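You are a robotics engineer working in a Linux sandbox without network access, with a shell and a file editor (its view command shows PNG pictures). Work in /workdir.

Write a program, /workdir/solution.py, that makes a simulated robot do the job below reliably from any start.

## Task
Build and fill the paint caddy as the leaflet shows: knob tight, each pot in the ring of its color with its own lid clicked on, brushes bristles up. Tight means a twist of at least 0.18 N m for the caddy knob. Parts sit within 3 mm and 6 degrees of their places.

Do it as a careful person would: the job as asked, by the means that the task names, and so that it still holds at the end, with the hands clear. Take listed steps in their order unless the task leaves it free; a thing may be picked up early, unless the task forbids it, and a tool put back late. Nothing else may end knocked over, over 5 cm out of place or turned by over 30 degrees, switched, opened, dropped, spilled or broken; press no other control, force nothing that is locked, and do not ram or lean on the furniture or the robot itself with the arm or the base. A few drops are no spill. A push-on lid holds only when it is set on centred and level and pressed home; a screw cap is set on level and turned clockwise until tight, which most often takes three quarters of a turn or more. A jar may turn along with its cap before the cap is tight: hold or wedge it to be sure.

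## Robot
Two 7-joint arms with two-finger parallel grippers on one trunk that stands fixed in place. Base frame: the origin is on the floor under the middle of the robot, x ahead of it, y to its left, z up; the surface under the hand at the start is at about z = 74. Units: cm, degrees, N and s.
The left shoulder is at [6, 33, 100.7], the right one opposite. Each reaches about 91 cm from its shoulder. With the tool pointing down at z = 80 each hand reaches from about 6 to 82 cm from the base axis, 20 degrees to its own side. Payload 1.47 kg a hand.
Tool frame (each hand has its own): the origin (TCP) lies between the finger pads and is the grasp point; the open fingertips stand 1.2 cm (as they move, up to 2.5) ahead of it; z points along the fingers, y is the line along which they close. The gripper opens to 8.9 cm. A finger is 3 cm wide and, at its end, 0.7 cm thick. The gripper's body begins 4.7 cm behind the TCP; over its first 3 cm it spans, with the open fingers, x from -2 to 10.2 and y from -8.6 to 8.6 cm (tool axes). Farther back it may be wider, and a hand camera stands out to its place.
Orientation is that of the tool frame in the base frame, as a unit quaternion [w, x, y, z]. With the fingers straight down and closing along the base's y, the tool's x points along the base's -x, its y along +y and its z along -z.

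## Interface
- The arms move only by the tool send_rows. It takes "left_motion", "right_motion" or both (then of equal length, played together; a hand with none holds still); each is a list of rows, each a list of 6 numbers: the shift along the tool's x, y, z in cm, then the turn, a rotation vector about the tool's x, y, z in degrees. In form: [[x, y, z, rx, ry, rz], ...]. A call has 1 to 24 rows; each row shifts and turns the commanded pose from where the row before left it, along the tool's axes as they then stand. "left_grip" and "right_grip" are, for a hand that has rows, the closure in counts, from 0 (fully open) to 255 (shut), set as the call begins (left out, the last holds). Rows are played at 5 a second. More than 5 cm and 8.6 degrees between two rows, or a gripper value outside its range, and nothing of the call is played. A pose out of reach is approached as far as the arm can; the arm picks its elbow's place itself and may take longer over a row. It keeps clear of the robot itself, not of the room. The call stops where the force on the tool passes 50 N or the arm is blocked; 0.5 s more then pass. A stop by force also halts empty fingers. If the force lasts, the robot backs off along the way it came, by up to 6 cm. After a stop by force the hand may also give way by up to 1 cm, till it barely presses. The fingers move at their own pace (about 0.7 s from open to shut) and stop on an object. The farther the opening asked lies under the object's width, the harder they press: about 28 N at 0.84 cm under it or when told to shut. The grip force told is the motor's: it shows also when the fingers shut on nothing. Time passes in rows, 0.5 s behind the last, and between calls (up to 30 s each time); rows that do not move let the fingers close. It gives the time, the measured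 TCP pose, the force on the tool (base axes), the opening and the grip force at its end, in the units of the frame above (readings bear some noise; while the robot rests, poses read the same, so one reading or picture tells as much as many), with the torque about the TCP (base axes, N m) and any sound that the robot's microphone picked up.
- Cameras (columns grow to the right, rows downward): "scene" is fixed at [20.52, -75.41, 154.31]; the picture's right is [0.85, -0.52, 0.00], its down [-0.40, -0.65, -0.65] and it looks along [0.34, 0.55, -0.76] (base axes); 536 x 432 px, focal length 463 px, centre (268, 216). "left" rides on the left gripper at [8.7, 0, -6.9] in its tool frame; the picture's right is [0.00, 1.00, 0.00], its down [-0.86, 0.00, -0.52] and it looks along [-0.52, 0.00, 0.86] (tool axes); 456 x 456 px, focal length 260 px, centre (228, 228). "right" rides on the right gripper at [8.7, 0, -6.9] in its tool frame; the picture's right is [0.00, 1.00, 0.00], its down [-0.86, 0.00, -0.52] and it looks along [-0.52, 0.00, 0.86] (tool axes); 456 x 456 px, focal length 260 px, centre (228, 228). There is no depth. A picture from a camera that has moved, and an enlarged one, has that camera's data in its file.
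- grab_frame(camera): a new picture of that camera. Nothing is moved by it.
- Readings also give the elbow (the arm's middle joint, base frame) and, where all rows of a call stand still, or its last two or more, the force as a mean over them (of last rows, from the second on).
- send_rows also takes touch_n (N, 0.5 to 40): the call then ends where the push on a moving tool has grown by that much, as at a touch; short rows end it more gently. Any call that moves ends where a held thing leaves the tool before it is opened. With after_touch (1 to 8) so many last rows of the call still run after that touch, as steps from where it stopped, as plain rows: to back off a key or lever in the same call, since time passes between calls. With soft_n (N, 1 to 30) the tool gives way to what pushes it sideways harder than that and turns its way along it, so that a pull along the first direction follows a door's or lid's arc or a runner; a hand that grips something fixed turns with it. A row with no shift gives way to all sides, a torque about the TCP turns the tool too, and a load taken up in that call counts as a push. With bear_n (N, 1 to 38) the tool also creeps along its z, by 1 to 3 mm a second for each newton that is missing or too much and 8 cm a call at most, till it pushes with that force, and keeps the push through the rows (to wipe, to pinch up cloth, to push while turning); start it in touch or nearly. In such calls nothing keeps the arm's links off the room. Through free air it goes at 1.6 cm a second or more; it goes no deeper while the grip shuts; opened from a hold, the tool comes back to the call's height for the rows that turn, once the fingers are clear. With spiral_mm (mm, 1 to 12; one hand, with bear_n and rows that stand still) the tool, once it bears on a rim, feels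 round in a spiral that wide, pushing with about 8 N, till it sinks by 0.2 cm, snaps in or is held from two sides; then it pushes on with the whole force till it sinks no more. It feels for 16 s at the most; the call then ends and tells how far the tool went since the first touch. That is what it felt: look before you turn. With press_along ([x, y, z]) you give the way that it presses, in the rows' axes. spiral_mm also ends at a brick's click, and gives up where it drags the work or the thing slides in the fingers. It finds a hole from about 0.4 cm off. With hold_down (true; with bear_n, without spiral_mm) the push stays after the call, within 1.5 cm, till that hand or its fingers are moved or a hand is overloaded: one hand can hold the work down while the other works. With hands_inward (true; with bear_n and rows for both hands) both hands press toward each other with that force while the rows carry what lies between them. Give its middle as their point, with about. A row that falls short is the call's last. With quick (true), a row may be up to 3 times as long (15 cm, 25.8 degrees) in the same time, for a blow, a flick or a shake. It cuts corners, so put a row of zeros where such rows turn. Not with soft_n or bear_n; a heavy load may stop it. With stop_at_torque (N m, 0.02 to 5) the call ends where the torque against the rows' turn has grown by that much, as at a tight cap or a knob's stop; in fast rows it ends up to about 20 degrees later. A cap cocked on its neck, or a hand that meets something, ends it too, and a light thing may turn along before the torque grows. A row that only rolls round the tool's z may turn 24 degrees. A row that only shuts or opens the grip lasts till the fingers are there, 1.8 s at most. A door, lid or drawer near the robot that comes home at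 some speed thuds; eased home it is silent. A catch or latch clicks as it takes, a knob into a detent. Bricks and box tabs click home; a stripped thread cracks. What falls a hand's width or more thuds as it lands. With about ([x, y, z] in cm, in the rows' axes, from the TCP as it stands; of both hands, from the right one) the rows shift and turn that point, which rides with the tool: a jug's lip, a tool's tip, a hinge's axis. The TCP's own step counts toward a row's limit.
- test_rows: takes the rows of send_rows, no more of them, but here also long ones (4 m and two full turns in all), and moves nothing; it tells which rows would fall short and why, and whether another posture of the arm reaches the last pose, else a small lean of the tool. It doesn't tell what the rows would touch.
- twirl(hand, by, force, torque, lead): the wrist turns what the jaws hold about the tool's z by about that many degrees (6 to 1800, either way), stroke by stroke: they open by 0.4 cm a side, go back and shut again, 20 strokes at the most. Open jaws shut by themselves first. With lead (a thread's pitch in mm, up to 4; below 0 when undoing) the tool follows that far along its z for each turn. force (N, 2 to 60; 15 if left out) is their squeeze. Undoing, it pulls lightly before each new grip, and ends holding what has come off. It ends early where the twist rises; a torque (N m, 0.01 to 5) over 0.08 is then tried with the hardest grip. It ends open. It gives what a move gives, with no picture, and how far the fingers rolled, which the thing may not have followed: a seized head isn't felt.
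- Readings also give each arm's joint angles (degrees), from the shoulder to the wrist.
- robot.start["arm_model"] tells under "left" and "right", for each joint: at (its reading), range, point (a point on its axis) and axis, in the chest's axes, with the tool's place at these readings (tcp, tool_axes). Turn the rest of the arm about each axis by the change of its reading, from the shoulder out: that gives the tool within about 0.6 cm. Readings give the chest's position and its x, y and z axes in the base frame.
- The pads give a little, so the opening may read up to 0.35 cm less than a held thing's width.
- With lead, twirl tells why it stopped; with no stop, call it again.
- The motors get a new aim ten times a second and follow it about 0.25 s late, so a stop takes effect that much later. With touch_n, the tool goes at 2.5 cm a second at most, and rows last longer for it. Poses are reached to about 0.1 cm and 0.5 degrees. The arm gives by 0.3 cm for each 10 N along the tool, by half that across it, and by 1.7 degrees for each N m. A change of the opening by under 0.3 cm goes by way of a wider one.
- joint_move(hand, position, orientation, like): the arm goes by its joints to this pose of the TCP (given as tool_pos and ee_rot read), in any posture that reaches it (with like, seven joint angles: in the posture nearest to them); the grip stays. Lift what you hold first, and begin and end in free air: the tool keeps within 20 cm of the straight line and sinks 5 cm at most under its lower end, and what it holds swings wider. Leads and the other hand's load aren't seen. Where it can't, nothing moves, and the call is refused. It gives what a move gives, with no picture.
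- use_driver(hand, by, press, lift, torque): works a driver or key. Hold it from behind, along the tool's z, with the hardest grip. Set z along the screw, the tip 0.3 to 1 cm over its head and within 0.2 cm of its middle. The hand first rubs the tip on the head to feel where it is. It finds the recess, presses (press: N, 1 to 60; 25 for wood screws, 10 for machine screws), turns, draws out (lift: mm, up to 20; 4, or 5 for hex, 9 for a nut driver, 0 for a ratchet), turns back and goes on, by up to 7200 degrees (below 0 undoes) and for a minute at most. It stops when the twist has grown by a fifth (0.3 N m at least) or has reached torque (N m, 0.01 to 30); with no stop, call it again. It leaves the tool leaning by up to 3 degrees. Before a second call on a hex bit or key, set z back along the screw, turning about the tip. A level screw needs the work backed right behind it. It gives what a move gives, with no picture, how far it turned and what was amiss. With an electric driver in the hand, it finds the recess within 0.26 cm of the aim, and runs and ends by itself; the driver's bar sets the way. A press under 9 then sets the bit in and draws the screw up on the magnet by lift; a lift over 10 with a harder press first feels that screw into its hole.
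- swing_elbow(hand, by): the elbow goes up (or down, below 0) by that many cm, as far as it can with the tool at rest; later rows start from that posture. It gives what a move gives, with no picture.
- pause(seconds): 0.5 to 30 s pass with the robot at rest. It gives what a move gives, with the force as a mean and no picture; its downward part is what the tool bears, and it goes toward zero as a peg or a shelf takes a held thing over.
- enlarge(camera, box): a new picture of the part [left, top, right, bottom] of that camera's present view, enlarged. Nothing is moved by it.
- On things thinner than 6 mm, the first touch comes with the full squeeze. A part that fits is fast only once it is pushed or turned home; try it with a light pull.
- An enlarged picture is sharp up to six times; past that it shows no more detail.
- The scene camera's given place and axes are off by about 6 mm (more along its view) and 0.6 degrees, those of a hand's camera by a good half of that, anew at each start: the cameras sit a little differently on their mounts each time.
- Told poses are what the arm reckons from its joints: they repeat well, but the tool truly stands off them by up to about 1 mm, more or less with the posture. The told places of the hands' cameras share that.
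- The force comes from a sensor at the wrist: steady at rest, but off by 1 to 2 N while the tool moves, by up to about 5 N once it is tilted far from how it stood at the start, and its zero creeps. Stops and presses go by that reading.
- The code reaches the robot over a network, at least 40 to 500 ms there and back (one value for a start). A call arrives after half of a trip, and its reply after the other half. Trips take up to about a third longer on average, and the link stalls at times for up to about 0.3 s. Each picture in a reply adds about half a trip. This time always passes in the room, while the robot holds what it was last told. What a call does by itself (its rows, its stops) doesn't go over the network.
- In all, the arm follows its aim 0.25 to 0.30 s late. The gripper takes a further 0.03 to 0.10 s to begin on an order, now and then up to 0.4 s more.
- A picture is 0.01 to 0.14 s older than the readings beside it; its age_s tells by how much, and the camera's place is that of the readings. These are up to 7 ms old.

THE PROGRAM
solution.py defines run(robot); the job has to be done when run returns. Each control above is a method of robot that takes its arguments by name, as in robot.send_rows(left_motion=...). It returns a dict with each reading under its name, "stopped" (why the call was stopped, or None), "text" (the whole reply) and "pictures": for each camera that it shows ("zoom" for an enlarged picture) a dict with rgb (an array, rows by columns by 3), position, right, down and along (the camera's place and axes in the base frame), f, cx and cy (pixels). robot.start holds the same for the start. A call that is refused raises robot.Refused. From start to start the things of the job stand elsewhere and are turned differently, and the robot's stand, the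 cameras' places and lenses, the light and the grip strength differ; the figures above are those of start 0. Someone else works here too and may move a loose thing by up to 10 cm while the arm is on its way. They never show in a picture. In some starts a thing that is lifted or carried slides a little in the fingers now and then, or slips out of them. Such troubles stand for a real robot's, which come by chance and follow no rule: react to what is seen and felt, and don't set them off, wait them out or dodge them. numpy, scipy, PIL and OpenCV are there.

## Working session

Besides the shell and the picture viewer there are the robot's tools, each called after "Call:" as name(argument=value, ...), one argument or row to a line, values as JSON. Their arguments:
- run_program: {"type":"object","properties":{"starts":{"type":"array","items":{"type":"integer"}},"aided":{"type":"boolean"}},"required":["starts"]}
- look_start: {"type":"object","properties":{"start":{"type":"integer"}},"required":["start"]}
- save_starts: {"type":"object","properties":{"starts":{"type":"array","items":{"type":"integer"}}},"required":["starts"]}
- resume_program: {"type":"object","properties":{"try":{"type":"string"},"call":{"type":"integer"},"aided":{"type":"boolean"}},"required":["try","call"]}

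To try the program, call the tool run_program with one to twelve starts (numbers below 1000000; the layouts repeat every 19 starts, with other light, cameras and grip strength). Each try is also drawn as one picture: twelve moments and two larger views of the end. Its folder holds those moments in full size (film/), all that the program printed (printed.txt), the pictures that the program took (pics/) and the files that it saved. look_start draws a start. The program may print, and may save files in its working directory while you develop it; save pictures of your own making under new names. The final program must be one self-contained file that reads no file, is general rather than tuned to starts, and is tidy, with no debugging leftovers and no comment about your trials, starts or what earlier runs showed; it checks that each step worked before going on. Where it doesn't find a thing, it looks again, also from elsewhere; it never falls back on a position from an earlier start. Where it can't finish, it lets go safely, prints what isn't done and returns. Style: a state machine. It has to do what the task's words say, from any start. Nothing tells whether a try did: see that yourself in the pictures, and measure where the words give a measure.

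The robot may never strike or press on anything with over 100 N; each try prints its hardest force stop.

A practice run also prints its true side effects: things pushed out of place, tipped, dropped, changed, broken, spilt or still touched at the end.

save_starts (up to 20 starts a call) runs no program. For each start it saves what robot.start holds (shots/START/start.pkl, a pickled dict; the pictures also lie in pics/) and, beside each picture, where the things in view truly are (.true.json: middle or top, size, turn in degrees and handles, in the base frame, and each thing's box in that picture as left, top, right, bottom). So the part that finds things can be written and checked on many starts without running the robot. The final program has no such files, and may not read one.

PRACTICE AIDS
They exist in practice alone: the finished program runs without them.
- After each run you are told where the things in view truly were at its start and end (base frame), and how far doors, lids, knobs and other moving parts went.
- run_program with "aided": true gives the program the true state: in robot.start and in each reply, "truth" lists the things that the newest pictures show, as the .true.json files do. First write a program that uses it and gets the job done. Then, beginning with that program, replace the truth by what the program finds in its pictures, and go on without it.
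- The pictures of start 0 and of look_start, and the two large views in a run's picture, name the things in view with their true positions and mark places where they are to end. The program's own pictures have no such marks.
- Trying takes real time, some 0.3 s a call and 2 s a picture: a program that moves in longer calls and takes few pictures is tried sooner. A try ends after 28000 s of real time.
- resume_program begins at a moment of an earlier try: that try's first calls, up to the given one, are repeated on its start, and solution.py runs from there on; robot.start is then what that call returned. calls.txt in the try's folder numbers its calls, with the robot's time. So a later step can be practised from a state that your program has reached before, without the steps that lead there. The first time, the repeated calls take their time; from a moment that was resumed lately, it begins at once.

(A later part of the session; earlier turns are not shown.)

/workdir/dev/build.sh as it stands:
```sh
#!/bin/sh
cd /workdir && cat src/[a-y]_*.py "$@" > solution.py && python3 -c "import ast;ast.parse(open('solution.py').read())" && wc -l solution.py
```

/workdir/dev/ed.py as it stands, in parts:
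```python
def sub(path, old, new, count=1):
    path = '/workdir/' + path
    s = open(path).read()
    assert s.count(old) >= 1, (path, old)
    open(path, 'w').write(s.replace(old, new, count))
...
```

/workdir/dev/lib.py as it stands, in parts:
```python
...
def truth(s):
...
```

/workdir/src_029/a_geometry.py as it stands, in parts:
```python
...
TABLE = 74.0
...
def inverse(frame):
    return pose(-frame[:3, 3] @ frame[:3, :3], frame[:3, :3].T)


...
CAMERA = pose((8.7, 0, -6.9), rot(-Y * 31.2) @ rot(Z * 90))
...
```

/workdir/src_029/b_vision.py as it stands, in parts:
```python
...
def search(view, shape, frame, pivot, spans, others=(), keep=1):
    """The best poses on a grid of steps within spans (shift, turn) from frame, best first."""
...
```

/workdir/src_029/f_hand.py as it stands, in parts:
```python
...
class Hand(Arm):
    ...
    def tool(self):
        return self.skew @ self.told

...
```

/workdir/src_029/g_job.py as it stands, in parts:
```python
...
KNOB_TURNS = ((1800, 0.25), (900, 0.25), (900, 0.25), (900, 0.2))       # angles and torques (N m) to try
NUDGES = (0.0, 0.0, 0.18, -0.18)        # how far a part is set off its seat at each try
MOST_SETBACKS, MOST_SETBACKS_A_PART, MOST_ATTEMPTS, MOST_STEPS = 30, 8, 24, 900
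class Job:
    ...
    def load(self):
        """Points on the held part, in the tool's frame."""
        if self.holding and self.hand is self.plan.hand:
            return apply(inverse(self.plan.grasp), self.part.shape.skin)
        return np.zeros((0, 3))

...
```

```bash
cd /workdir && cat > dev/j1.py <<'EOF'
import re,sys,glob,numpy as np
num=lambda s:[float(x) for x in re.findall(r'-?\d+\.?\d*',s)]
first={}
for f in sorted(sum((glob.glob(f'/workdir/runs/{r}_start*/log.txt') for r in sys.argv[1:]),[])):
    L=open(f).read().split('\n'); seq=[]; cur=None; prev=None; h0=None
    for i,l in enumerate(L):
        m=re.match(r'\s*[\d.]+ ([A-Z_]+) (.*)',l)
        if m and m[1]!='TROUBLE' or m and m[1]=='TROUBLE':
            st=m[1]
            if st=='LIFT':
                cur=dict(name=m[2],ev=[],h0=None)
            elif cur is not None:
                if st=='INSERT': cur['ev'].append('I')
                if st in('RELEASE','TIGHTEN','TROUBLE'):
                    cur['ev'].append('ok' if st!='TROUBLE' else 'T')
                    jam=cur['ev'].count('I')>1
                    k=cur['name'].split()[-1]
                    if cur['h0'] is not None and st!='TROUBLE' or jam: first.setdefault(k,[]).append((*cur['h0'],jam))
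                    if jam: print(f.split('/')[-2],cur['name'],'h0',cur['h0'],' '.join(cur['ev']))
                    cur=None
        elif cur is not None and 'hold:' in l:
            c=num(re.search(r'change \[(.*?)\]',l)[1]); t=num(re.search(r'turn \[(.*?)\]',l)[1])
            if cur['h0'] is None: cur['h0']=(c[0],c[2])
            elif abs(c[0])>0.015 or abs(t[1])>0.3: cur['ev'].append(f'(x{c[0]:+.2f} z{c[2]:+.2f} r{t[1]:+.1f})')
for k,v in first.items():
    v=np.array(v); print(k,len(v),'jams',v[:,2].sum(),'x',np.percentile(v[:,0],[5,50,95]).round(2),'z',np.percentile(v[:,1],[5,50,95]).round(2))
EOF
python3 dev/j1.py 020 021 022 023 024 027 031
```

```text
020_start5 green pot h0 (-0.05, 0.06) I I ok
020_start5 teal brush h0 (0.08, 0.08) (x+0.09 z-0.16 r-0.0) I (x-0.06 z+0.08 r+0.0) I ok
021_start56 brown carrying grip h0 (-0.03, -0.0) I I ok
021_start68 red pot h0 (0.05, -0.1) I I ok
022_start104 black brush holder h0 (0.01, -0.05) I I ok
022_start109 grey spacer h0 (-0.66, -0.28) I (x+0.51 z+0.25 r+5.8) I (x-0.45 z-0.38 r-6.9) T
023_start111 brown carrying grip h0 (-0.01, -0.02) I (x-0.09 z-0.08 r-4.5) I ok
023_start112 blue pot h0 (0.03, 0.04) I I ok
023_start116 black brush holder h0 (-0.02, 0.04) I I ok
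023_start116 brown carrying grip h0 (-0.11, 0.06) (x-0.03 z-0.37 r-0.0) I (x+0.07 z-0.04 r+0.0) I ok
023_start117 black brush holder h0 (-0.19, 0.19) I I ok
023_start118 brown carrying grip h0 (-0.06, 0.08) I I ok
024_start119 brown carrying grip h0 (0.12, 0.08) I I ok
024_start119 blue pot h0 (0.01, -0.01) I I I I ok
024_start122 yellow pot h0 (0.04, -0.02) I I ok
024_start123 brown carrying grip h0 (-0.04, -0.02) I (x-0.02 z-0.03 r-2.0) I I (x-0.05 z-0.01 r-1.5) I T
024_start125 black brush holder h0 (-0.06, 0.07) I I ok
024_start126 blue pot h0 (0.01, -0.03) I I ok
024_start130 red pot h0 (-0.09, 0.08) I I ok
027_start129 red lid h0 (-0.03, 0.0) (x+0.03 z-0.21 r+2.9) (x-0.03 z-0.17 r+2.9) I I I (x-0.05 z-0.22 r+1.7) I T
027_start131 blue pot h0 (0.04, -0.06) I I ok
027_start131 teal brush h0 (-0.01, 0.02) (x+0.27 z-0.24 r-0.0) I I (x+0.05 z-0.04 r-0.0) I (x-0.51 z+0.20 r-1.1) I ok
027_start133 blue pot h0 (0.04, 0.01) (x-0.10 z+0.43 r-0.0) I I ok
027_start133 red pot h0 (-0.03, -0.01) I I ok
027_start134 brown carrying grip h0 (-0.02, -0.02) I (x-0.08 z-0.01 r-2.4) I (x-0.11 z-0.02 r-2.9) I (x-0.11 z-0.03 r-3.3) I ok
027_start136 red pot h0 (0.04, 0.03) I I ok
031_start155 red pot h0 (0.04, 0.05) I I ok
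031_start156 brown carrying grip h0 (-0.02, 0.09) I (x-0.05 z-0.01 r-1.2) I ok
031_start156 blue pot h0 (0.03, -0.0) I I ok
031_start159 brown carrying grip h0 (-0.03, 0.12) I (x-0.06 z-0.04 r-2.1) I I I ok
031_start160 brown carrying grip h0 (-0.01, 0.13) I (x-0.04 z-0.04 r-1.9) I (x-0.10 z-0.01 r-2.4) I (x-0.24 z-0.05 r-5.6) T
031_start160 blue pot h0 (-0.02, -0.01) I I ok
031_start160 purple pot h0 (-0.06, 0.03) I I ok
031_start162 black brush holder h0 (0.05, -0.03) I I ok
pot 365 jams 15.0 x [-0.07  0.    0.07] z [-0.12 -0.02  0.07]
lid 332 jams 1.0 x [-0.07  0.    0.07] z [-0.11 -0.02  0.1 ]
holder 57 jams 5.0 x [-0.19  0.    0.07] z [-0.07  0.03  0.18]
spacer 57 jams 1.0 x [-0.09 -0.01  0.06] z [-0.12  0.03  0.13]
grip 57 jams 10.0 x [-0.09 -0.01  0.08] z [-0.1   0.03  0.12]
knob 72 jams 0.0 x [-0.06  0.01  0.07] z [-0.1   0.02  0.13]
brush 213 jams 2.0 x [-0.24 -0.11  0.01] z [-0.12  0.02  0.14]
```

```bash
cd /workdir && cat > dev/j2.py <<'EOF'
exec(open('/workdir/dev/lib.py').read())
out={}
names={'SPACER':'spacer tube','GRIP':'carrying grip','HOLDER':'brush holder','BASE':'caddy base'}
TR={k:truth(k) for k in range(19)}
for f in sorted(sum((glob.glob(f'/workdir/runs/{r}_start*/log.pkl') for r in sys.argv[1:]),[])):
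    s=int(f.split('start')[1].split('/')[0]); d=pickle.load(open(f,'rb')); T=TR[s%19]
    if not d['fits']: continue
    last=None
    for x in d['fits']:
        v=d['views'][x['n']]; tool=v['told']@inverse(CAMERA); tx=tool[:3,0].copy(); tx[2]=0; tx/=np.linalg.norm(tx); ty=np.cross(Z,tx)
        if 'hold' in x: last=x['shape']; continue
        if x['shape'] in names and 'spans' in x:
            e=x['pose'][:3,3]-T[names[x['shape']]][:3,3]
            if np.hypot(*e[:2])>0.6: continue
            key=x['shape']+(' '+str(last) if x['shape']=='BASE' else ' near' if x['spans'][0]<1 else ' far')
            out.setdefault(key,[]).append((e@tx,e@ty,x['pose'][2,3]-TABLE))
for k,v in sorted(out.items()): v=np.array(v); print(k,len(v),'mean',v.mean(0).round(3).tolist(),'sd',v.std(0).round(2))
EOF
OMP_NUM_THREADS=1 python3 dev/j2.py 022 023 024 027 031
```

```text
BASE BRUSH 741 mean [0.002, 0.002, -0.012] sd [0.08 0.08 0.02]
BASE GRIP 189 mean [0.001, 0.025, -0.005] sd [0.12 0.1  0.04]
BASE HOLDER 163 mean [-0.021, 0.015, -0.003] sd [0.11 0.1  0.04]
BASE KNOB 153 mean [-0.007, 0.03, -0.002] sd [0.1  0.1  0.03]
BASE LID 936 mean [-0.012, 0.002, 0.007] sd [0.08 0.08 0.03]
BASE None 1711 mean [-0.033, -0.023, 0.011] sd [0.24 0.21 0.79]
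BASE POT 930 mean [-0.024, 0.007, 0.013] sd [0.11 0.1  0.04]
BASE SPACER 157 mean [-0.017, 0.016, -0.003] sd [0.1  0.1  0.03]
GRIP far 51 mean [-0.027, -0.019, -0.018] sd [0.13 0.08 0.  ]
GRIP near 50 mean [-0.041, -0.002, -0.043] sd [0.13 0.08 0.03]
HOLDER far 52 mean [0.002, -0.021, 0.0] sd [0.11 0.11 0.01]
HOLDER near 51 mean [-0.0, -0.016, 0.006] sd [0.11 0.11 0.03]
SPACER far 51 mean [-0.044, 0.032, -0.005] sd [0.09 0.08 0.01]
SPACER near 51 mean [-0.052, 0.035, -0.023] sd [0.08 0.08 0.03]
```

```bash
cd /workdir && python3 - <<'EOF'
exec(open('/workdir/dev/ed.py').read())
sub('src/g_job.py', "NUDGES = (0.0, 0.0, 0.18, -0.18)        # how far a part is set off its seat at each try",
                    "NUDGES = (0.0, -0.06, -0.17, 0.17)      # how far a part is set off its seat, towards the camera, at each attempt")
EOF
cat src/b_vision.py
```

```text
# ------------------------------------------------------------------------------------ pictures

def lookup(image, pixels):
    """The image's values at these pixels (an array of any shape that ends in column, row)."""
    flat = pixels.reshape(-1, 2).astype(np.float32)
    padded = np.zeros((-(-len(flat) // 1024) * 1024, 2), np.float32)
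    padded[:len(flat)] = flat
    values = cv2.remap(image, padded.reshape(-1, 1024, 2), None, cv2.INTER_LINEAR)
    return values.reshape(len(padded), -1)[:len(flat)].reshape(pixels.shape[:-1] + image.shape[2:])


def edge_field(image, floor):
    """Edge directions as doubled-angle vectors, whose length tends to 1 for edges well over floor."""
    gx, gy = (cv2.Sobel(image, cv2.CV_32F, *order, scale=1 / 8) for order in ((1, 0), (0, 1)))
    vectors = np.dstack([(gx * gx - gy * gy).sum(2), (2 * gx * gy).sum(2)])
    strength = np.linalg.norm(vectors, axis=2, keepdims=True)
    return vectors / (strength + np.float32(floor ** 2))


def doubled(normals):
    return np.stack([normals[..., 0] ** 2 - normals[..., 1] ** 2, 2 * normals[..., 0] * normals[..., 1]], -1)


@dataclass
class Tint:
    hue: float
    saturation: float
    value: float

    @classmethod
    def of(cls, rgb):
        hue, saturation, value = colorsys.rgb_to_hsv(*(np.asarray(rgb, float) / 255))
        return cls(hue * 360, saturation, value)

    def near(self, hue, within, least_saturation):
        return abs(wrap(self.hue - hue)) < within and self.saturation > least_saturation

    @property
    def paint(self):
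        """The name of the paint that this is, or None."""
        name = min(HUES, key=lambda colour: abs(wrap(self.hue - HUES[colour])))
        return name if self.near(HUES[name], 38 if name == "green" else 22, 0.42 if name == "blue" else 0.3) else None


class View:
    """A picture from a hand's camera, with the camera's model. gains are for its red, green and blue."""

    def __init__(self, picture, opening, mount_error, gains):
        self.rgb = np.ascontiguousarray(np.clip(picture["rgb"][..., :3] * gains + 0.5, 0, 255), np.uint8)
        self.f, self.centre = picture["f"], np.array([picture["cx"], picture["cy"]]) - 0.5
        axes = Rotation.from_matrix(np.array([picture[k] for k in ("right", "down", "along")]).T).as_matrix()
        self.told = pose(picture["position"], axes)
        self.tool = self.told @ inverse(CAMERA)
        self.opening = opening
        self.soft = cv2.GaussianBlur(np.sqrt(self.rgb.astype(np.float32) / 255), (0, 0), 1.0)
        grain = np.median(np.linalg.norm(np.diff(self.soft, axis=1), axis=2))
        self.floor = float(np.clip(3 * grain, 0.007, 0.014))
        self.edges = edge_field(self.soft, self.floor)
        self.remount(mount_error)

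    def remount(self, error):
        """Takes the camera to sit off its told place by error (shift and turn in its own axes)."""
        self.camera = self.told @ pose(error[:3], rot(error[3:]))
        self.eye = self.camera[:3, 3]
        inside = np.zeros(self.rgb.shape[:2], np.float32)
        inside[2:-2, 2:-2] = 1
        self.inside = self.without(inside, [gripper_blocks(self.opening)[PALM]])
        self.free = self.without(self.inside, gripper_blocks(self.opening)[:PALM])

    def without(self, mask, blocks):
        mask = mask.copy()
        for block in blocks:
            corners = block.reshape(-1, 3)
            corners = corners + 0.15 * np.sign(corners - corners.mean(0))
            corners[:, 2] = np.maximum(corners[:, 2], -7.5)
            pixels = np.clip(self.project(apply(self.tool, corners)), -2e4, 2e4).astype(np.int32)
            cv2.fillConvexPoly(mask, cv2.convexHull(pixels), 0)
        return mask

    def project(self, points):
        local = (points - self.eye) @ self.camera[:3, :3]
        return self.centre + self.f * local[..., :2] / np.maximum(local[..., 2:], 0.1)

    def scale(self, point):
        """Pixels to the cm at a point."""
        return self.f / max((point - self.eye) @ self.camera[:3, 2], 1.0)

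    def normals(self, points, tangents):
        way = self.project(points + 0.01 * tangents) - self.project(points)
        return way[..., ::-1] * (1, -1) / (np.linalg.norm(way, axis=-1, keepdims=True) + 1e-12)

    def shows(self, points, others=()):
        """Which points are in the picture and hidden neither by others nor by the fingers."""
        pixels, local = self.project(points), apply(inverse(self.tool), points)
        in_front = (abs(local[:, 1]) < self.opening / 2 + 0.15) | (local[:, 0] > 1.5)
        shown = np.where(in_front, lookup(self.inside, pixels), lookup(self.free, pixels)) > 0.99
        for shape, frame in others:
            back = inverse(frame)
            shown &= ~shape.hides(apply(back, points), apply(back, self.eye), 0.0)
        return shown

    def tint(self, points, others=(), vivid=False):
        """The median colour at those points that show, or of the most vivid third of them."""
        points = points[self.shows(points, others)]
        if len(points) < 3:
            return Tint(np.nan, np.nan, np.nan)
        colours = lookup(self.rgb, self.project(points)).astype(float)
        if vivid:
            colours = colours[np.argsort(colours.min(1) / (colours.max(1) + 20))[:len(colours) // 3]]
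        return Tint.of(np.median(colours, axis=0))

    def plan(self, image, height, corner, cell, size):
        """The image as it falls on a level plane: rows run along y and columns along x from corner."""
        axes = self.camera[:3, :3]
        plane = axes.T @ np.column_stack([cell * X, cell * Y, (*corner, height) - self.eye])
        lens = np.array([[self.f, 0, self.centre[0]], [0, self.f, self.centre[1]], [0, 0, 1]])
        return cv2.warpPerspective(image, lens @ plane, size, flags=cv2.INTER_LINEAR | cv2.WARP_INVERSE_MAP)


def white_balance(view):
    """The gains that take a camera's colour cast away, from its view of the bluish grey table."""
    points = np.array(list(itertools.product(range(32, 80), range(-50, 50), [TABLE])))
    colours = lookup(view.rgb, view.project(points[view.shows(points)])) + 1.0
    return np.array([0.92, 1.0, 1.09]) / np.median(colours / colours[:, 1:2], axis=0)


@dataclass
class Match:
    """A shape laid over pictures: how well the edges agree, what share of them shows and how many points."""
    pose: np.ndarray
    support: float
    seen: float
    count: int


def edges_of(view, shape, frame, others):
    points, tangents = shape.outline(apply(inverse(frame), view.eye))
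    points, tangents = apply(frame, points), tangents @ frame[:3, :3].T
    shown = view.shows(points, others)
    return points[shown], tangents[shown], shown.mean()


def moved(frame, pivot, step):
    """The frame after a step (shift, turn) made in the pivot's axes and about its origin."""
    return pivot @ pose(step[:3], rot(step[3:])) @ inverse(pivot) @ frame


def agreement(view, points, tangents):
    """For each point of an edge: up to 1 if the picture has an edge there that runs the same way."""
    pixels, normals = view.project(points), view.normals(points, tangents)
    near = pixels[:, None] + normals[:, None] * np.array([-0.7, 0, 0.7])[:, None]
    return (lookup(view.edges, near) * doubled(normals)[:, None]).sum(2).max(1)


def support(views, shape, frame, others=()):
    agreements, shares = [], []
    for view in views:
        points, tangents, seen = edges_of(view, shape, frame, others)
        shares.append(seen)
        if len(points) >= 8:
            agreements.extend(agreement(view, points, tangents))
    return Match(frame, float(np.mean(agreements or [0])), float(np.mean(shares)), len(agreements))


def search(view, shape, frame, pivot, spans, others=(), keep=1):
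    """The best poses on a grid of steps within spans (shift, turn) from frame, best first."""
    points, tangents, _ = edges_of(view, shape, frame, others)
    if len(points) < 8:
        return [frame]
    stride = 1 + len(points) // 150
    points, tangents = points[::stride], tangents[::stride]
    pixels, normals = view.project(points), view.normals(points, tangents)
    nudged = [view.project(apply(moved(np.eye(4), pivot, 0.01 * unit), points)) for unit in np.eye(6)]
    speeds = [np.sqrt(np.mean((there - pixels) ** 2) * 2) / 0.01 for there in nudged]
    pitch = 2.5
    while np.prod([2 * np.ceil(s * v / pitch) + 1 for s, v in zip(spans, speeds)]) > 6000:
        pitch *= 1.15
    ticks = [np.linspace(-s, s, 2 * int(np.ceil(s * v / pitch)) + 1) for s, v in zip(spans, speeds)]
    steps = np.stack(np.meshgrid(*ticks, indexing="ij"), -1).reshape(-1, 6)
    turns = pivot[:3, :3] @ rot(steps[:, 3:])
    places = pivot[:3, 3] + steps[:, :3] @ pivot[:3, :3].T
    tried = apply(inverse(pivot), points) @ turns.transpose(0, 2, 1) + places[:, None]
    edges = cv2.GaussianBlur(view.edges, (0, 0), 0.4 * pitch)
    scores = np.einsum("kni,ni->k", lookup(edges, view.project(tried)), doubled(normals))
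    grid = scores.reshape([len(t) for t in ticks])
    peaks = np.flatnonzero(grid == maximum_filter(grid, 3))
    return [moved(frame, pivot, steps[k]) for k in peaks[np.argsort(-scores[peaks])[:keep]]]


def nearest_edges(view, points, tangents, reach, nudges):
    """For each point: the way in pixels to the nearest edge, how sure that is, and how each nudge moves it."""
    pixels, normals = view.project(points), view.normals(points, tangents)
    offsets = np.arange(-reach - 1, reach + 1.1, 0.5)
    profile = lookup(view.soft, pixels[:, None] + normals[:, None] * offsets[:, None])
    slope, offsets = np.linalg.norm(profile[:, 2:] - profile[:, :-2], axis=2), offsets[2:-2]
    before, at, after = slope[:, :-2], slope[:, 1:-1], slope[:, 2:]
    merit = ((at >= before) & (at > after)) * at / (at + 2 * view.floor) * np.exp(-(offsets / reach) ** 2)
    best = np.arange(len(points)), merit.argmax(1)
    bend = np.minimum(before[best] - 2 * at[best] + after[best], -1e-9)
    gaps = offsets[best[1]] + 0.25 * (before[best] - after[best]) / bend
    trust = (merit[best] > 0) * at[best] ** 2 / (at[best] ** 2 + view.floor ** 2)
    pulls = [((view.project(apply(nudge, points)) - pixels) * normals).sum(1) for nudge in nudges]
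    return gaps, trust, np.column_stack(pulls)


def refine(views, shape, frame, pivot, play, others=(), reaches=(5, 3, 2, 2)):
    """Draws the shape onto the nearest edges; play is how freely it may shift and turn."""
    play = np.asarray(play, float)
    units = np.diag(play)[play > 0]
    amounts, nudges = np.zeros(len(units)), [moved(np.eye(4), pivot, 0.01 * unit) for unit in units]
    for reach in reaches:
        outlines = [(view, *edges_of(view, shape, moved(frame, pivot, amounts @ units), others)[:2]) for view in views]
        found = [nearest_edges(*outline, reach, nudges) for outline in outlines if len(outline[1]) >= 8]
        if not found:
            break
        gaps, trust, pulls = (np.concatenate(column) for column in zip(*found))
        pulls, change = pulls / 0.01, np.zeros(len(units))
        for _ in range(4):
            weights = trust / (1 + ((gaps - pulls @ change) / (0.3 * reach)) ** 2) / 4
            change = np.linalg.solve(pulls.T @ (pulls * weights[:, None]) + np.eye(len(units)),
                                     pulls.T @ (gaps * weights) - amounts)
        amounts += change
    return support(views, shape, moved(frame, pivot, amounts @ units), others)


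def locate(view, shape, frame, spans, play, pivot=None, others=(), keep=3):
    """Searches round frame, refines the likeliest poses and returns the best match."""
    pivot = pose(frame[:3, 3]) if pivot is None else pivot
    matches = [refine([view], shape, start, start @ inverse(frame) @ pivot, play, others)
               for start in search(view, shape, frame, pivot, spans, others, keep)]
    return max(matches, key=lambda match: match.support)


def likeliest(options):
    """The best match from pairs of a doubt and a match."""
    return max(options, key=lambda option: option[1].support - option[0])[1]
```

```bash
cd /workdir && cat src/c_find.py
```

```text
# ------------------------------------------------------------------------------ finding things

BENCH = np.array([[22.0, -72.0], [104.0, 66.0]])        # the part of the table that is searched


def field_of(view, cell):
    """Corner and size of the grid of table cells that a view can show."""
    rows, columns = view.rgb.shape[:2]
    corners = np.array(list(itertools.product((0, columns), (0, rows))))
    rays = np.column_stack([(corners - view.centre) / view.f, np.ones(4)]) @ view.camera[:3, :3].T
    falls = np.maximum(-rays[:, 2:], 0.5 * np.linalg.norm(rays[:, :2], axis=1, keepdims=True))
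    feet = np.vstack([view.eye[:2] + rays[:, :2] * (view.eye[2] - TABLE) / falls, view.eye[:2]])
    low, high = np.clip(feet.min(0), *BENCH), np.clip(feet.max(0), *BENCH)
    return low, tuple(int(n) for n in np.maximum((high - low) / cell, 8))


def peaks(scores, least, distance, count):
    rows, columns = np.nonzero((scores >= least) & (scores == cv2.dilate(scores, np.ones((distance, distance)))))
    order = np.argsort(-scores[rows, columns])[:count]
    return list(zip(rows[order], columns[order]))


def spot(view, shape, count, cell=0.14):
    """Likely poses of a shape that stands on the table, by the circles of its face."""
    corner, size = field_of(view, cell)
    height = TABLE + shape.face
    edges = edge_field(cv2.GaussianBlur(view.plan(view.soft, height, corner, cell, size), (0, 0), 0.7), view.floor)
    edges *= view.plan(view.free, height, corner, cell, size)[..., None]
    on_face = shape.points[:, 2] == shape.face
    half = int(shape.radius / cell) + 2
    yaws = np.arange(0, shape.period, np.degrees(3 * cell / shape.radius)) if 0 < shape.period < 360 else [0]
    scores = []
    for yaw in yaws:
        cells = np.round(shape.points[on_face] @ rot(Z * yaw).T / cell).astype(int) + half
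        kernel = np.zeros((2 * half + 1, 2 * half + 1, 2), np.float32)
        directions = -doubled(shape.tangents[on_face] @ rot(Z * yaw).T)
        np.add.at(kernel, (cells[:, 1], cells[:, 0]), directions / on_face.sum())
        scores.append(sum(cv2.filter2D(edges[..., k], -1, kernel[..., k], borderType=cv2.BORDER_CONSTANT)
                          for k in (0, 1)))
    scores = np.array(scores)
    return [standing(*(corner + cell * np.array([column, row])), yaws[scores[:, row, column].argmax()])
            for row, column in peaks(scores.max(0), 0.27, 11, count)]


def circle(z, *radii):
    return np.array([radius * heading(a) + Z * z for radius in radii for a in range(0, 360, 20)])


class Look:
    """The colours on and round a shape that is laid over a picture."""

    def __init__(self, view, shape, frame, others=()):
        self.view, self.frame, self.others = view, frame, [(shape, frame), *others]
        self.towards = bearing(apply(inverse(frame), view.eye))
        self.ground = view.tint(apply(standing(*frame[:2, 3]), circle(0.1, shape.radius + 1.2)), self.others)

    def at(self, *points, vivid=False):
        return self.view.tint(apply(self.frame, np.vstack(points)), self.others, vivid)

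    def flank(self, z0, z1, radius):
        return np.array([radius * heading(self.towards + a) + Z * z
                         for a in (-30, 0, 30) for z in np.linspace(z0, z1, 5)])

    def brightness(self, tint):
        return tint.value / self.ground.value


def pot_colour(look):
    neck = look.at(circle(3.85, 1.6))
    white = neck.saturation < 0.35 and look.brightness(neck) > 1.05
    return look.at(circle(3.85, 0.5, 0.9), look.flank(0.5, 2.5, 1.85), vivid=True).paint if white else None


def lid_colour(look):
    middle, edge = look.at(circle(1.2, 0.4, 0.9)), look.at(circle(1.2, 1.7))
    even = abs(middle.value - edge.value) < 0.25 * edge.value and abs(middle.saturation - edge.saturation) < 0.2
    return look.at(circle(1.2, 0.9, 1.7), look.flank(0.3, 0.8, 2.1), vivid=True).paint if even else None


def spacer_colour(look):
    top, bore = look.at(circle(5.25, 1.0)), look.at(circle(5.25, 0.35))
    grey = top.saturation < 0.3 and look.brightness(top) > 0.95 and bore.value < 0.55 * top.value
    return "grey" if grey and not look.at(look.flank(1, 4.5, 1.2), vivid=True).near(10, 50, 0.25) else None


def grip_colour(look):
    body = look.at(circle(4.05, 1.1), look.flank(0.6, 3.5, 1.4), vivid=True)
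    dark = look.brightness(body) < 1.05 and look.brightness(look.at(circle(4.05, 0.35))) < 0.45
    return "brown" if dark and body.near(0, 50, 0.08) else None


def knob_colour(look):
    beside = look.at(circle(2.45, 1.8))
    bare = beside.paint != "yellow" and look.brightness(beside) < 1.3
    return "gold" if bare and look.at(circle(2.45, 0.5, 1.1), vivid=True).near(45, 13, 0.4) else None


def holder_colour(look):
    rings = look.at(*(circle(0.75, 0.95) + (x, y, 0) for x, y in SOCKETS))
    return "black" if rings.saturation < 0.4 and look.brightness(rings) < 0.85 else None


def bristles_up(view, frame, others):
    """Whether the upper end of a brush that stands in frame is other than its teal handle."""
    return not view.tint(apply(frame, np.outer(np.linspace(14.6, 16, 5), Z)), others).near(190, 18, 0.45)


@dataclass(frozen=True, eq=False)
class Kind:
    """A sort of part. It is gripped across width, between its heights low and high.

    On its way onto the base its underside meets something at the heights in gates. It ends at seat,
    and counts as home when it is seen within slack of that height. Upside down it is gripped across
    the width and to the depth in under. It has its own colour up to the height painted.
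    """
    name: str
    shape: Shape
    colour_of: object
    width: float
    low: float
    high: float
    gates: tuple
    seat: float
    slack: float
    under: tuple = None
    painted: float = np.inf

    @property
    def upturned(self):
        """How it is gripped when it stands on its head, with heights from what is then its underside."""
        width, depth = self.under
        return replace(self, width=width, low=self.shape.height - depth, high=self.shape.height)

    def is_home(self, offset, leeway=1.0):
        """Whether a part with this pose in the frame of its seat sits there."""
        return (np.hypot(*offset[:2, 3]) < 0.2 + self.slack * leeway and abs(offset[2, 3]) < self.slack * leeway
                and tilt_of(offset) < 3 + 2 * leeway)


SPACERS = Kind("spacer", SPACER, spacer_colour, 2.3, 3.9, 5.2, (STUD_TOP, POST_TOP), DECK, 0.35)
HOLDERS = Kind("brush holder", HOLDER, holder_colour, 2.3, 0.9, 1.8, (STUD_TOP, POST_TOP), 7.0, 0.35, (6.15, 0.8))
GRIPS = Kind("carrying grip", GRIP, grip_colour, 2.7, 1.8, 4.0, (STUD_TOP, POST_TOP), 8.8, 0.35)
KNOBS = Kind("knob", KNOB, knob_colour, 3.0, 1.0, 2.4, (STUD_TOP,), 12.9, 0.3, (2.4, 0.85))
POTS = Kind("pot", POT, pot_colour, 3.6, 1.8, 3.0, (RING_TOP,), DECK, 0.3, (3.6, 1.6), 3.0)
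LIDS = Kind("lid", LID, lid_colour, 4.1, 0.3, 1.05, (5.6,), 4.9, 0.2, (4.1, 0.75))
BRUSHES = Kind("brush", BRUSH, None, 1.25, 11.75, 14.2, (7.7, SOCKET_TOP), 1.85, 0.75, None, 11.0)
LOOSE_KINDS = (POTS, LIDS, HOLDERS, GRIPS, SPACERS, KNOBS)              # the least mistakable first


@dataclass
class Sighting:
    kind: Kind
    colour: str
    pose: np.ndarray
    weight: float


def sightings(view, kinds, fixtures):
    """The parts of these kinds that stand loose in the picture, clear of the fixtures."""
    found = []
    for kind in kinds:
        shape = kind.shape
        for frame in spot(view, shape, 3 if shape.period else 14):
            clear = clearance(frame[None, :3, 3], fixtures, 1) >= 0.5
            if not clear or not kind.colour_of(Look(view, shape, frame, fixtures)):
                continue
            play = 0.4, 0.4, 0.2, 0, 0, 3 * bool(shape.period)
            match = refine([view], shape, frame, frame, play, fixtures, (3, 2))
            look = Look(view, shape, match.pose, fixtures)
            colour = look.ground.saturation < 0.33 and kind.colour_of(look)
            alone = all(apart(match.pose, s.pose) > 1.0 + s.kind.shape.radius for s in found)
            if match.support > 0.6 and match.seen > 0.5 and alone and colour:
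                weight = (match.support - 0.5) * match.seen * view.scale(frame[:3, 3])
                found.append(Sighting(kind, colour, on_table(match.pose), weight))
    return found


def pooled(found):
    """The sightings with those of one thing merged, the weightiest first."""
    groups = []
    for sighting in sorted(found, key=lambda s: -s.weight):
        for group in groups:
            if group.kind is sighting.kind and group.colour == sighting.colour and apart(group.pose, sighting.pose) < 2:
                group.weight += sighting.weight
                break
        else:
            groups.append(sighting)
    return sorted(groups, key=lambda group: -group.weight)


def on_table(frame):
    return standing(*frame[:2, 3], yaw_of(frame))


def find_rack(view):
    """The match of the wooden brush rack anywhere in the picture, or None."""
    rim = np.array([(x, y, RACK_TOP) for x in np.linspace(-10.4, 10.4, 9) for y in (-1.5, 1.5)])
    for frame in spot(view, RACK, 3, 0.25):
        match = locate(view, RACK, frame, (0.6, 0.4, 0, 0, 0, 3), (0.5, 0.5, 0.3, 0, 0, 3), frame)
        wood = [view.tint(apply(match.pose, points)).near(32, 14, 0.25) for points in np.split(rim, 3)]
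        if match.support > 0.45 and match.seen > 0.7 and all(wood):
            return match
    return None


def ring_agreement(view, frame):
    """The share of the visible ring tops that has the colour that it should have."""
    points = np.vstack([circle(RING_TOP, 2.1) + (x, y, 0) for x, y in RINGS.values()])
    points, hues = apply(frame, points), np.repeat(list(HUES.values()), len(points) // len(RINGS))
    colours = cv2.cvtColor(lookup(view.rgb, view.project(points))[None].astype(np.float32) / 255, cv2.COLOR_RGB2HSV)[0]
    shown = view.shows(points)
    return (shown & (abs(wrap(colours[:, 0] - hues)) < 16) & (colours[:, 1] > 0.3)).sum() / max(shown.sum(), 60)


def find_base(view, riders=()):
    """The match of the caddy's base anywhere in the picture, or None. riders are the parts on it."""
    for frame in spot(view, BASE, 3, 0.25):
        frame = max((standing(*frame[:2, 3], yaw) for yaw in range(0, 360, 4)), key=lambda f: ring_agreement(view, f))
        others = [(part.shape, frame @ part.place) for part in riders]
        match = locate(view, BASE, frame, (0.6, 0.6, 0, 0, 0, 8), (0.5, 0.5, 0.4, 0.4, 0.4, 3), others=others)
        if match.support > 0.5 and ring_agreement(view, match.pose) > 0.45:
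            return match
    return None


def best_of(find, views):
    return max(filter(None, map(find, views)), key=lambda match: match.support * match.seen, default=None)


def find_leaflet(views, base):
    """The leaflet's pose, from its lower and side edges in several pictures."""
    offsets = itertools.product(np.arange(6, 36, 0.6), np.arange(-24, 24, 0.8), [0])
    places = np.array(list(offsets)) + (*base[:2, 3], TABLE)
    yaws = np.arange(-24, 25, 2)
    scores = np.zeros((len(yaws), len(places)))
    for view in views:
        edges = cv2.GaussianBlur(edge_field(view.soft, 2 * view.floor) * view.free[..., None], (0, 0), 2.0)
        for row, yaw in zip(scores, yaws):
            points, tangents = LEAFLET.points[::2] @ rot(Z * yaw).T, LEAFLET.tangents[::2] @ rot(Z * yaw).T
            points = places[:, None] + points
            row += (lookup(edges, view.project(points)) * doubled(view.normals(points, tangents))).sum((1, 2))
    row, column = np.unravel_index(scores.argmax(), scores.shape)
    return standing(*places[column, :2], yaws[row])


def base_as_seen(view, base):
    """The base's match in the picture of a camera that may sit well off its told place."""
    spans, play = (2, 2, 0, 0, 0, 6), (1, 1, 1, 1, 1, 3)
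    matches = [locate(view, BASE, shifted(base, Z * rise), spans, play) for rise in np.arange(-1.5, 2, 0.6)]
    for _ in range(2):
        matches = [refine([view], BASE, match.pose, match.pose, play) for match in matches]
    return max(matches, key=lambda match: match.support)


def mount_error_from(views, base):
    """How far a hand's camera sits off its told place, from its pictures of the base. None if they disagree."""
    matches = [(view, base_as_seen(view, base)) for view in views]
    seen = [(view.told, inverse(view.camera) @ match.pose) for view, match in matches if match.support > 0.55]
    if len(seen) < max(2, len(views)):
        return None

    def misfit(guess):
        back, error = inverse(standing(*guess[6:])), pose(guess[:3], rot(guess[3:6]))
        rests = [back @ told @ error @ local for told, local in seen]
        return np.concatenate([np.r_[rest[:3, 3] / 0.05, turn_of(rest) / 0.12] for rest in rests]
                              + [guess[:6] / 0.35, [(guess[9] - TABLE) / 0.1]])

    best = least_squares(misfit, np.r_[np.zeros(6), base[:2, 3], yaw_of(base), TABLE])
    return best.x[:6] if best.cost < 60 else None


# ------------------------------------------------------------------- finding a part that fell

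# hue, how far from it, saturation from and to, brightness from and to (against the picture's median)
WINDOWS = {**{colour: (hue, 38 if colour == "green" else 18, 0.4, 1, 0.2, 9) for colour, hue in HUES.items()},
           "teal": (190, 18, 0.45, 1, 0.2, 9), "gold": (46, 13, 0.35, 1, 0.2, 9), "brown": (10, 35, 0.1, 1, 0, 1.0),
           "black": (0, 181, 0, 0.4, 0, 0.8), "grey": (0, 181, 0, 0.3, 0.5, 9)}


def colour_map(view, colour):
    """1 where the picture may show a part of this colour, else 0."""
    hue, saturation, value = cv2.split(cv2.cvtColor(view.soft ** 2, cv2.COLOR_RGB2HSV))
    value = value / np.median(value[view.free > 0])
    middle, within, palest, fullest, darkest, brightest = WINDOWS[colour]
    return ((abs(wrap(hue - middle)) < within) & (saturation >= palest) & (saturation <= fullest)
            & (value >= darkest) & (value <= brightest)).astype(np.float32)


def all_ways_up(shape):
    """Turns that cover every way in which the shape can lie."""
    step = np.degrees(0.9 / shape.size)
    tilts = spread(0, 90, step)
    for tilt in tilts if shape.reversible else np.r_[tilts, 90 + tilts[1:]]:
        for azimuth in spread(0, 360, step / max(np.sin(np.radians(tilt)), 0.01))[1:]:
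            for spin in spread(0, shape.period, step)[1:] if shape.period else [0]:
                yield rot(Z * azimuth) @ rot(Y * tilt) @ rot(Z * spin)


def at_rest(shape, frame, eye):
    """The pose on the bare table (upright, on its side or on its head) that looks most like frame from eye."""
    tilt, ray = tilt_of(frame), apply(frame, shape.middle) - eye
    settled = (0, shape.lying, 180)[round(tilt / 90)]
    axes = rot(heading(bearing(frame[:3, 2]) + 90) * (settled - tilt)) @ frame[:3, :3]
    height = TABLE - ((shape.skin - shape.middle) @ axes[2]).min()
    return pose(eye + ray * (height - eye[2]) / ray[2] - axes @ shape.middle, axes)


class Finder:
    """Finds a part that may lie in any way, within reach of a point, in pictures from several sides."""

    def __init__(self, views, kind, colour, others, around, reach):
        self.views, self.kind, self.shape, self.others = views, kind, kind.shape, others
        self.around, self.reach = np.array([*around[:2], TABLE]), reach
        self.maps = [colour_map(view, colour) for view in views]
        self.backdrops = [self.backdrop(view) for view in views]

    def backdrop(self, view):
        """The points on the edges of the other things, and how clearly each one shows."""
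        edges = [edges_of(view, *other, [rest for rest in self.others if rest is not other])[:2]
                 for other in self.others]
        points, tangents = (np.vstack(column) for column in zip(*edges))
        return points, agreement(view, points, tangents) if len(points) else np.zeros(0)

    def middles(self, cell=0.4):
        """Points with the part's colour and with edges near by, and whether another thing may prop it there."""
        shape, ticks = self.shape, np.arange(-self.reach, self.reach, cell)
        points = self.around + np.stack(np.meshgrid(ticks, ticks, np.arange(0.55, 11, cell)), -1).reshape(-1, 3)
        votes, scores = np.zeros(len(points)), np.zeros(len(points))
        for view, colours in zip(self.views, self.maps):
            blur = min(shape.radius, 2) * view.scale(self.around)
            edgy = cv2.GaussianBlur(np.linalg.norm(view.edges, axis=2) * colours, (0, 0), 0.6 * blur)
            merit = cv2.GaussianBlur(colours, (0, 0), 0.35 * blur) * np.minimum(edgy / 0.08, 1)
            shown = view.shows(points, self.others)
            votes += shown
            scores += shown * np.log(lookup(merit, view.project(points)) + 0.02)
        likely = (votes >= 2) & (scores > votes * np.log(0.3))
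        points, scores = points[likely], scores[likely] / votes[likely]
        propped = np.any([gaps_to(points, *other) < shape.size for other in self.others], axis=0)
        kept = np.flatnonzero(propped | (points[:, 2] < TABLE + shape.size))
        kept = kept[np.argsort(-scores[kept])[:12000 if shape.size < 3 else 2500]]
        return points[kept], propped[kept]

    def guesses(self):
        """Rough poses that suit the edges, best first."""
        shape, (points, propped), guesses = self.shape, self.middles(), []
        fields = [cv2.GaussianBlur(view.edges * view.free[..., None], (0, 0), 0.17 * view.scale(self.around))
                  for view in self.views]
        for axes in all_ways_up(shape):
            air = points[:, 2] + ((shape.skin - shape.middle) @ axes[2]).min() - TABLE
            places = points[(air > -0.3) & (propped | (air < 0.3))]
            if len(places):
                scores, centre = np.zeros(len(places)), np.median(places, axis=0)
                for view, field in zip(self.views, fields):
                    edge, tangents = shape.outline((view.eye - centre) @ axes + shape.middle)
                    stride = 1 + len(edge) // 45
                    edge, tangents = (edge[::stride] - shape.middle) @ axes.T, tangents[::stride] @ axes.T
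                    found = lookup(field, view.project(places[:, None] + edge))
                    scores += np.einsum("kni,ni->k", found, doubled(view.normals(centre + edge, tangents))) / len(edge)
                guesses += [(scores[k], pose(places[k] - axes @ shape.middle, axes)) for k in np.argsort(-scores)[:3]]
        distinct = []
        for _, frame in sorted(guesses, key=lambda guess: -guess[0]):
            if len(distinct) < 40 and all(np.linalg.norm(frame[:3, 3] - other[:3, 3]) > 0.9 for other in distinct):
                distinct.append(frame)
        return distinct

    def colour_share(self, frame):
        """The share of the part's coloured body that has its colour in the pictures."""
        shape, painted = self.shape, self.kind.painted
        flesh = apply(frame, shape.skin[shape.skin[:, 2] < painted] * (0.8, 0.8, 0.9) + 0.1 * shape.middle)
        others = [(Shape(shape.solids[shape.solids[:, 2] > painted]), frame), *self.others]
        values = np.concatenate([lookup(colours, view.project(flesh))[view.shows(flesh, others)]
                                 for view, colours in zip(self.views, self.maps)])
        return values.sum() / max(len(values), 30)

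    def seen_through(self, frame):
        """How clearly the edges of other things show where the part would hide them."""
        back = inverse(frame)
        values = np.concatenate([clearness[self.shape.hides(apply(back, points), apply(back, view.eye), -0.2)]
                                 for view, (points, clearness) in zip(self.views, self.backdrops)])
        return values.sum() / max(len(values), 40)

    def right_side_out(self, frame):
        """How well a lid's sides agree with the pictures: the open one is darker inside its rim."""
        agreed, weight = 0.01, 0.02
        for view in self.views:
            eye = apply(inverse(frame), view.eye)
            rim, inside = (apply(frame, circle(LID.height * (eye[2] > 0), radius)) for radius in (1.87, 1.5))
            shown = view.shows(rim, self.others) & view.shows(inside, self.others)
            if shown.sum() > 5:
                light = [lookup(view.soft, view.project(ring[shown])).max(1) for ring in (rim, inside)]
                facing = (eye[2] / np.linalg.norm(eye)) ** 2
                agreed += facing * ((np.median(light[0] / light[1]) > 1.08) == (eye[2] < 0))
                weight += facing
        return agreed / weight

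    def merit(self, match, doubt=0.0):
        """How much speaks for a match; 0 if it cannot be the part."""
        shape, frame = self.shape, match.pose
        twin = any(other is shape and np.linalg.norm(apply(place, shape.middle) - apply(frame, shape.middle)) < 1
                   for other, place in self.others)
        share = 0.0 if match.support < 0.45 or match.seen < 0.3 or twin else self.colour_share(frame)
        if share < 0.35 or self.seen_through(frame) > 0.7:
            return 0.0
        sides = 0.3 + 0.7 * self.right_side_out(frame) if self.kind is LIDS else 1.0
        return (match.support - doubt - 0.3) * np.sqrt(match.seen * share) * sides

    def slid(self, frame):
        """The pose, shifted along its axis to where the part's colour shows best."""
        steps = sorted(spread(-self.shape.height / 4, self.shape.height / 4, 0.6), key=abs)
        return max((frame @ pose(Z * step) for step in (0, *steps)), key=lambda slid: round(self.colour_share(slid), 1))

    def fit(self, frame, shift, rise, sway):
        play = shift, shift, rise, sway, sway, 12 * bool(self.shape.period or tilt_of(frame) % 180 > 1)
        pivot = pose(apply(frame, self.shape.middle))
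        return refine(self.views, self.shape, frame, pivot, play, self.others, (7, 5, 3, 2, 2))

    def best(self, berths, hunches):
        """The part's likeliest pose, or None. It sits in a berth, rests on the table or leans on something."""
        shape, eye = self.shape, np.mean([view.eye for view in self.views], axis=0)
        hunches = sorted(hunches, key=lambda frame: -support(self.views, shape, frame, self.others).support)[:6]
        free = [self.fit(frame, 0.5, 0.5, 12) for frame in hunches + self.guesses()]
        free = sorted(free, key=self.merit, reverse=True)[:8]
        flipped = [self.slid(match.pose @ shape.flip) for match in free[:4]]
        laid = [pose(apply(match.pose, shape.middle), rot(Z * yaw) @ rot(Y * shape.lying)) @ pose(-shape.middle)
                for match in free[:2] for yaw in range(0, 360, 20) if self.kind is KNOBS]
        free += [self.fit(frame, 0.5, 0.5, 12) for frame in flipped + laid]
        options = [(-0.03, self.fit(frame, 0.1, 0.05, 1)) for frame in berths]
        for match in free:
            skin, resting = apply(match.pose, shape.skin), at_rest(shape, match.pose, eye)
            if clearance(skin, self.others, 1) < 0.6 and skin[:, 2].min() > TABLE - 0.4:
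                options.append((0.04, match))
            if clearance(apply(resting, shape.skin), self.others, 1) > -0.4:
                options.append((0.0, self.fit(resting, 0.5, 0.05, 3 * (45 < tilt_of(resting) < 135))))
        doubt, match = max(options, key=lambda option: self.merit(option[1], option[0]))
        return match.pose if self.merit(match, doubt) > 0.13 else None
```

```bash
cd /workdir && cat src/d_bench.py
```

```text
# ------------------------------------------------------------------------- what is on the table

WIDE_GAP, NARROW_GAP = 1.6, 1.0         # how much wider than a part the jaws are opened


@dataclass(eq=False)
class Thing:
    """Its place is given on its carrier, if it has one, and is None while it is not known."""
    shape: Shape
    place: np.ndarray = None
    carrier: "Thing" = None

    @property
    def pose(self):
        return self.place if self.carrier is None else self.carrier.pose @ self.place

    @property
    def top(self):
        return apply(self.pose, self.shape.skin)[:, 2].max()

    def put(self, frame):
        self.place = frame if self.carrier is None else inverse(self.carrier.pose) @ frame

    def bounds(self, margin=0.0):
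        """Points round the thing, to aim a camera at."""
        radius = self.shape.radius + margin
        return apply(self.pose, np.vstack([circle(0, radius), circle(self.shape.height if radius < 8 else 2, radius)]))


@dataclass(eq=False)
class Part(Thing):
    kind: Kind = None
    colour: str = None
    fast: bool = False          # screwed tight or clicked on
    fallen: bool = False        # it may be anywhere and any way up
    on_head: bool = False
    last_seen: np.ndarray = None
    setbacks: tuple = ()        # the poses of the tool at which something went wrong with it
    attempts: int = 0           # how often it was looked for or reached for

    def __str__(self):
        return f"{self.colour} {self.kind.name}"

    @property
    def width(self):
        """How wide it is where it is gripped."""
        return (self.kind.upturned if self.on_head else self.kind).width

    @property
    def gape(self):
        """How wide the jaws are opened to take it."""
        return self.width + (NARROW_GAP if self.fallen else WIDE_GAP)

    def lose(self, near, fallen=True):
        self.place, self.carrier, self.last_seen, self.fallen = None, None, on_table(near)[:3, 3], fallen


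class Bench:
    """What is known of the things on the table."""

    def __init__(self):
        self.base, self.rack, self.leaflet = Thing(BASE), Thing(RACK), Thing(LEAFLET)
        colours = {SPACERS: ["grey"], HOLDERS: ["black"], GRIPS: ["brown"], KNOBS: ["gold"], POTS: HUES, LIDS: HUES}
        self.parts = [Part(kind.shape, kind=kind, colour=colour) for kind in colours for colour in colours[kind]]
        self.holes = [pose((x, 0, RACK_FLOOR)) for x in RACK_HOLES]
        self.parts += [Part(BRUSH, hole, self.rack, BRUSHES, "teal") for hole in self.holes]

    def obstacles(self, *left_out):
        things = [self.base, self.rack, self.leaflet, *self.parts]
        return [(thing.shape, thing.pose) for thing in things if thing.place is not None and thing not in left_out]

    def loose(self):
        """The parts that stand upright on the table."""
        return [part for part in self.parts if part.carrier is None and not part.fallen and part.kind is not BRUSHES]

    def seated(self):
        return [part for part in self.parts if part.carrier is self.base]

    def missing(self):
        """The parts that are not yet on the base, in the leaflet's order."""
        return [part for part in self.parts if part.carrier is not self.base]

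    def vacant(self, part, carrier, places):
        """Those of the places on a carrier that no other part of this one's kind takes up."""
        taken = [other.place for other in self.parts
                 if other.carrier is carrier and other.kind is part.kind and other is not part]
        return [place for place in places if all(apart(place, other) > 1 for other in taken)]

    def seats(self, part):
        """The places on the base that are open to a part. A brush's sockets come farthest first."""
        spots = SOCKETS if part.kind is BRUSHES else [RINGS.get(part.colour, (0, 0))]
        seats = self.vacant(part, self.base, [pose((*spot, part.kind.seat)) for spot in spots])
        return sorted(seats, key=lambda seat: -apart(self.base.pose @ seat, standing(0, self.rack.pose[1, 3])))

    def berths(self, part):
        """Pairs of a carrier and an open place on it that is made for the part."""
        holes = self.vacant(part, self.rack, self.holes if part.kind is BRUSHES else [])
        return [(self.base, seat) for seat in self.seats(part)] + [(self.rack, hole) for hole in holes]

    def settle(self, part, frame):
        """Takes note of where a lost part was found: in a berth, upright on the table or otherwise."""
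        if part.shape.reversible and tilt_of(frame) > 90:
            frame = frame @ part.shape.flip
        part.on_head = tilt_of(frame) > 120 and part.kind.under is not None
        for carrier, place in self.berths(part) if part.fast or part.kind not in (KNOBS, LIDS) else ():
            if part.kind.is_home(inverse(carrier.pose @ place) @ frame):
                part.carrier, part.place, part.fallen = carrier, place, False
                return
        if not part.shape.period:
            frame = pose(frame[:3, 3], rot(Z * bearing(frame[:3, 2])) @ rot(Y * tilt_of(frame)))
        air = apply(frame, part.shape.skin)[:, 2].min() - TABLE
        part.fast, part.fallen = False, tilt_of(frame) > 8 or air > 0.5
        if part.fallen:
            part.place = shifted(frame, -Z * air) if air < 0.3 else frame
        else:
            part.place = standing(*frame[:2, 3], yaw_of(frame) if part.shape.period else 0)

    def follow_rack(self, views):
        """Takes note if the pictures show that the rack was moved."""
        match, before = best_of(find_rack, views), yaw_of(self.rack.pose)
        if match and apart(match.pose, self.rack.pose) > 1.5:
            self.rack.place = standing(*match.pose[:2, 3], before + wrap(yaw_of(match.pose) - before, 180))

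    def trace(self, part, views, around, reach, hunches=()):
        """The pose of a lost part within reach of a point, from pictures from several sides, or None."""
        if len(views) < 2:
            return None
        berths = [carrier.pose @ place for carrier, place in self.berths(part)]
        hunches = [*hunches, *(shifted(berth, Z * rise) for berth in berths for rise in np.arange(0, 10, 0.4))]
        if part.kind in LOOSE_KINDS:
            hunches += [found.pose for view in views for found in sightings(view, [part.kind], self.obstacles())]
        return Finder(views, part.kind, part.colour, self.obstacles(), around, reach).best(berths, hunches)

    def note(self, views):
        """Brings the places of the loose parts up to date with these pictures."""
        loose = self.loose()
        kinds, fixtures = [k for k in LOOSE_KINDS if any(part.kind is k for part in loose)], self.obstacles(*loose)
        unseen = {(part.kind, part.colour): part for part in loose}
        for sighting in pooled([sighting for view in views for sighting in sightings(view, kinds, fixtures)]):
            part = unseen.get((sighting.kind, sighting.colour))
            if part is None or part.place is not None and apart(part.place, sighting.pose) > 13:
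                continue
            if all(apart(other.place, sighting.pose) > min(other.shape.radius + part.shape.radius, 4.5)
                   for other in loose if other is not part and other.place is not None):
                part.place = sighting.pose
                del unseen[sighting.kind, sighting.colour]
```

```bash
cd /workdir && cp -r src src_032 && sh dev/build.sh && awk 'length>120' solution.py | wc -l && python3 dev/unused.py; grep -n -i "debug\|start [0-9]\|trial\|open(\|pickle\|truth" solution.py; diff keep/solution_030.py solution.py; cp solution.py keep/solution_032.py; md5sum solution.py
```

```text
2313 solution.py
0
1763c1763
< NUDGES = (0.0, 0.0, 0.18, -0.18)        # how far a part is set off its seat at each try
---
> NUDGES = (0.0, -0.06, -0.17, 0.17)      # how far a part is set off its seat, towards the camera, at each attempt
96d964efd393417ef4a15d8332bc26e3  solution.py
```

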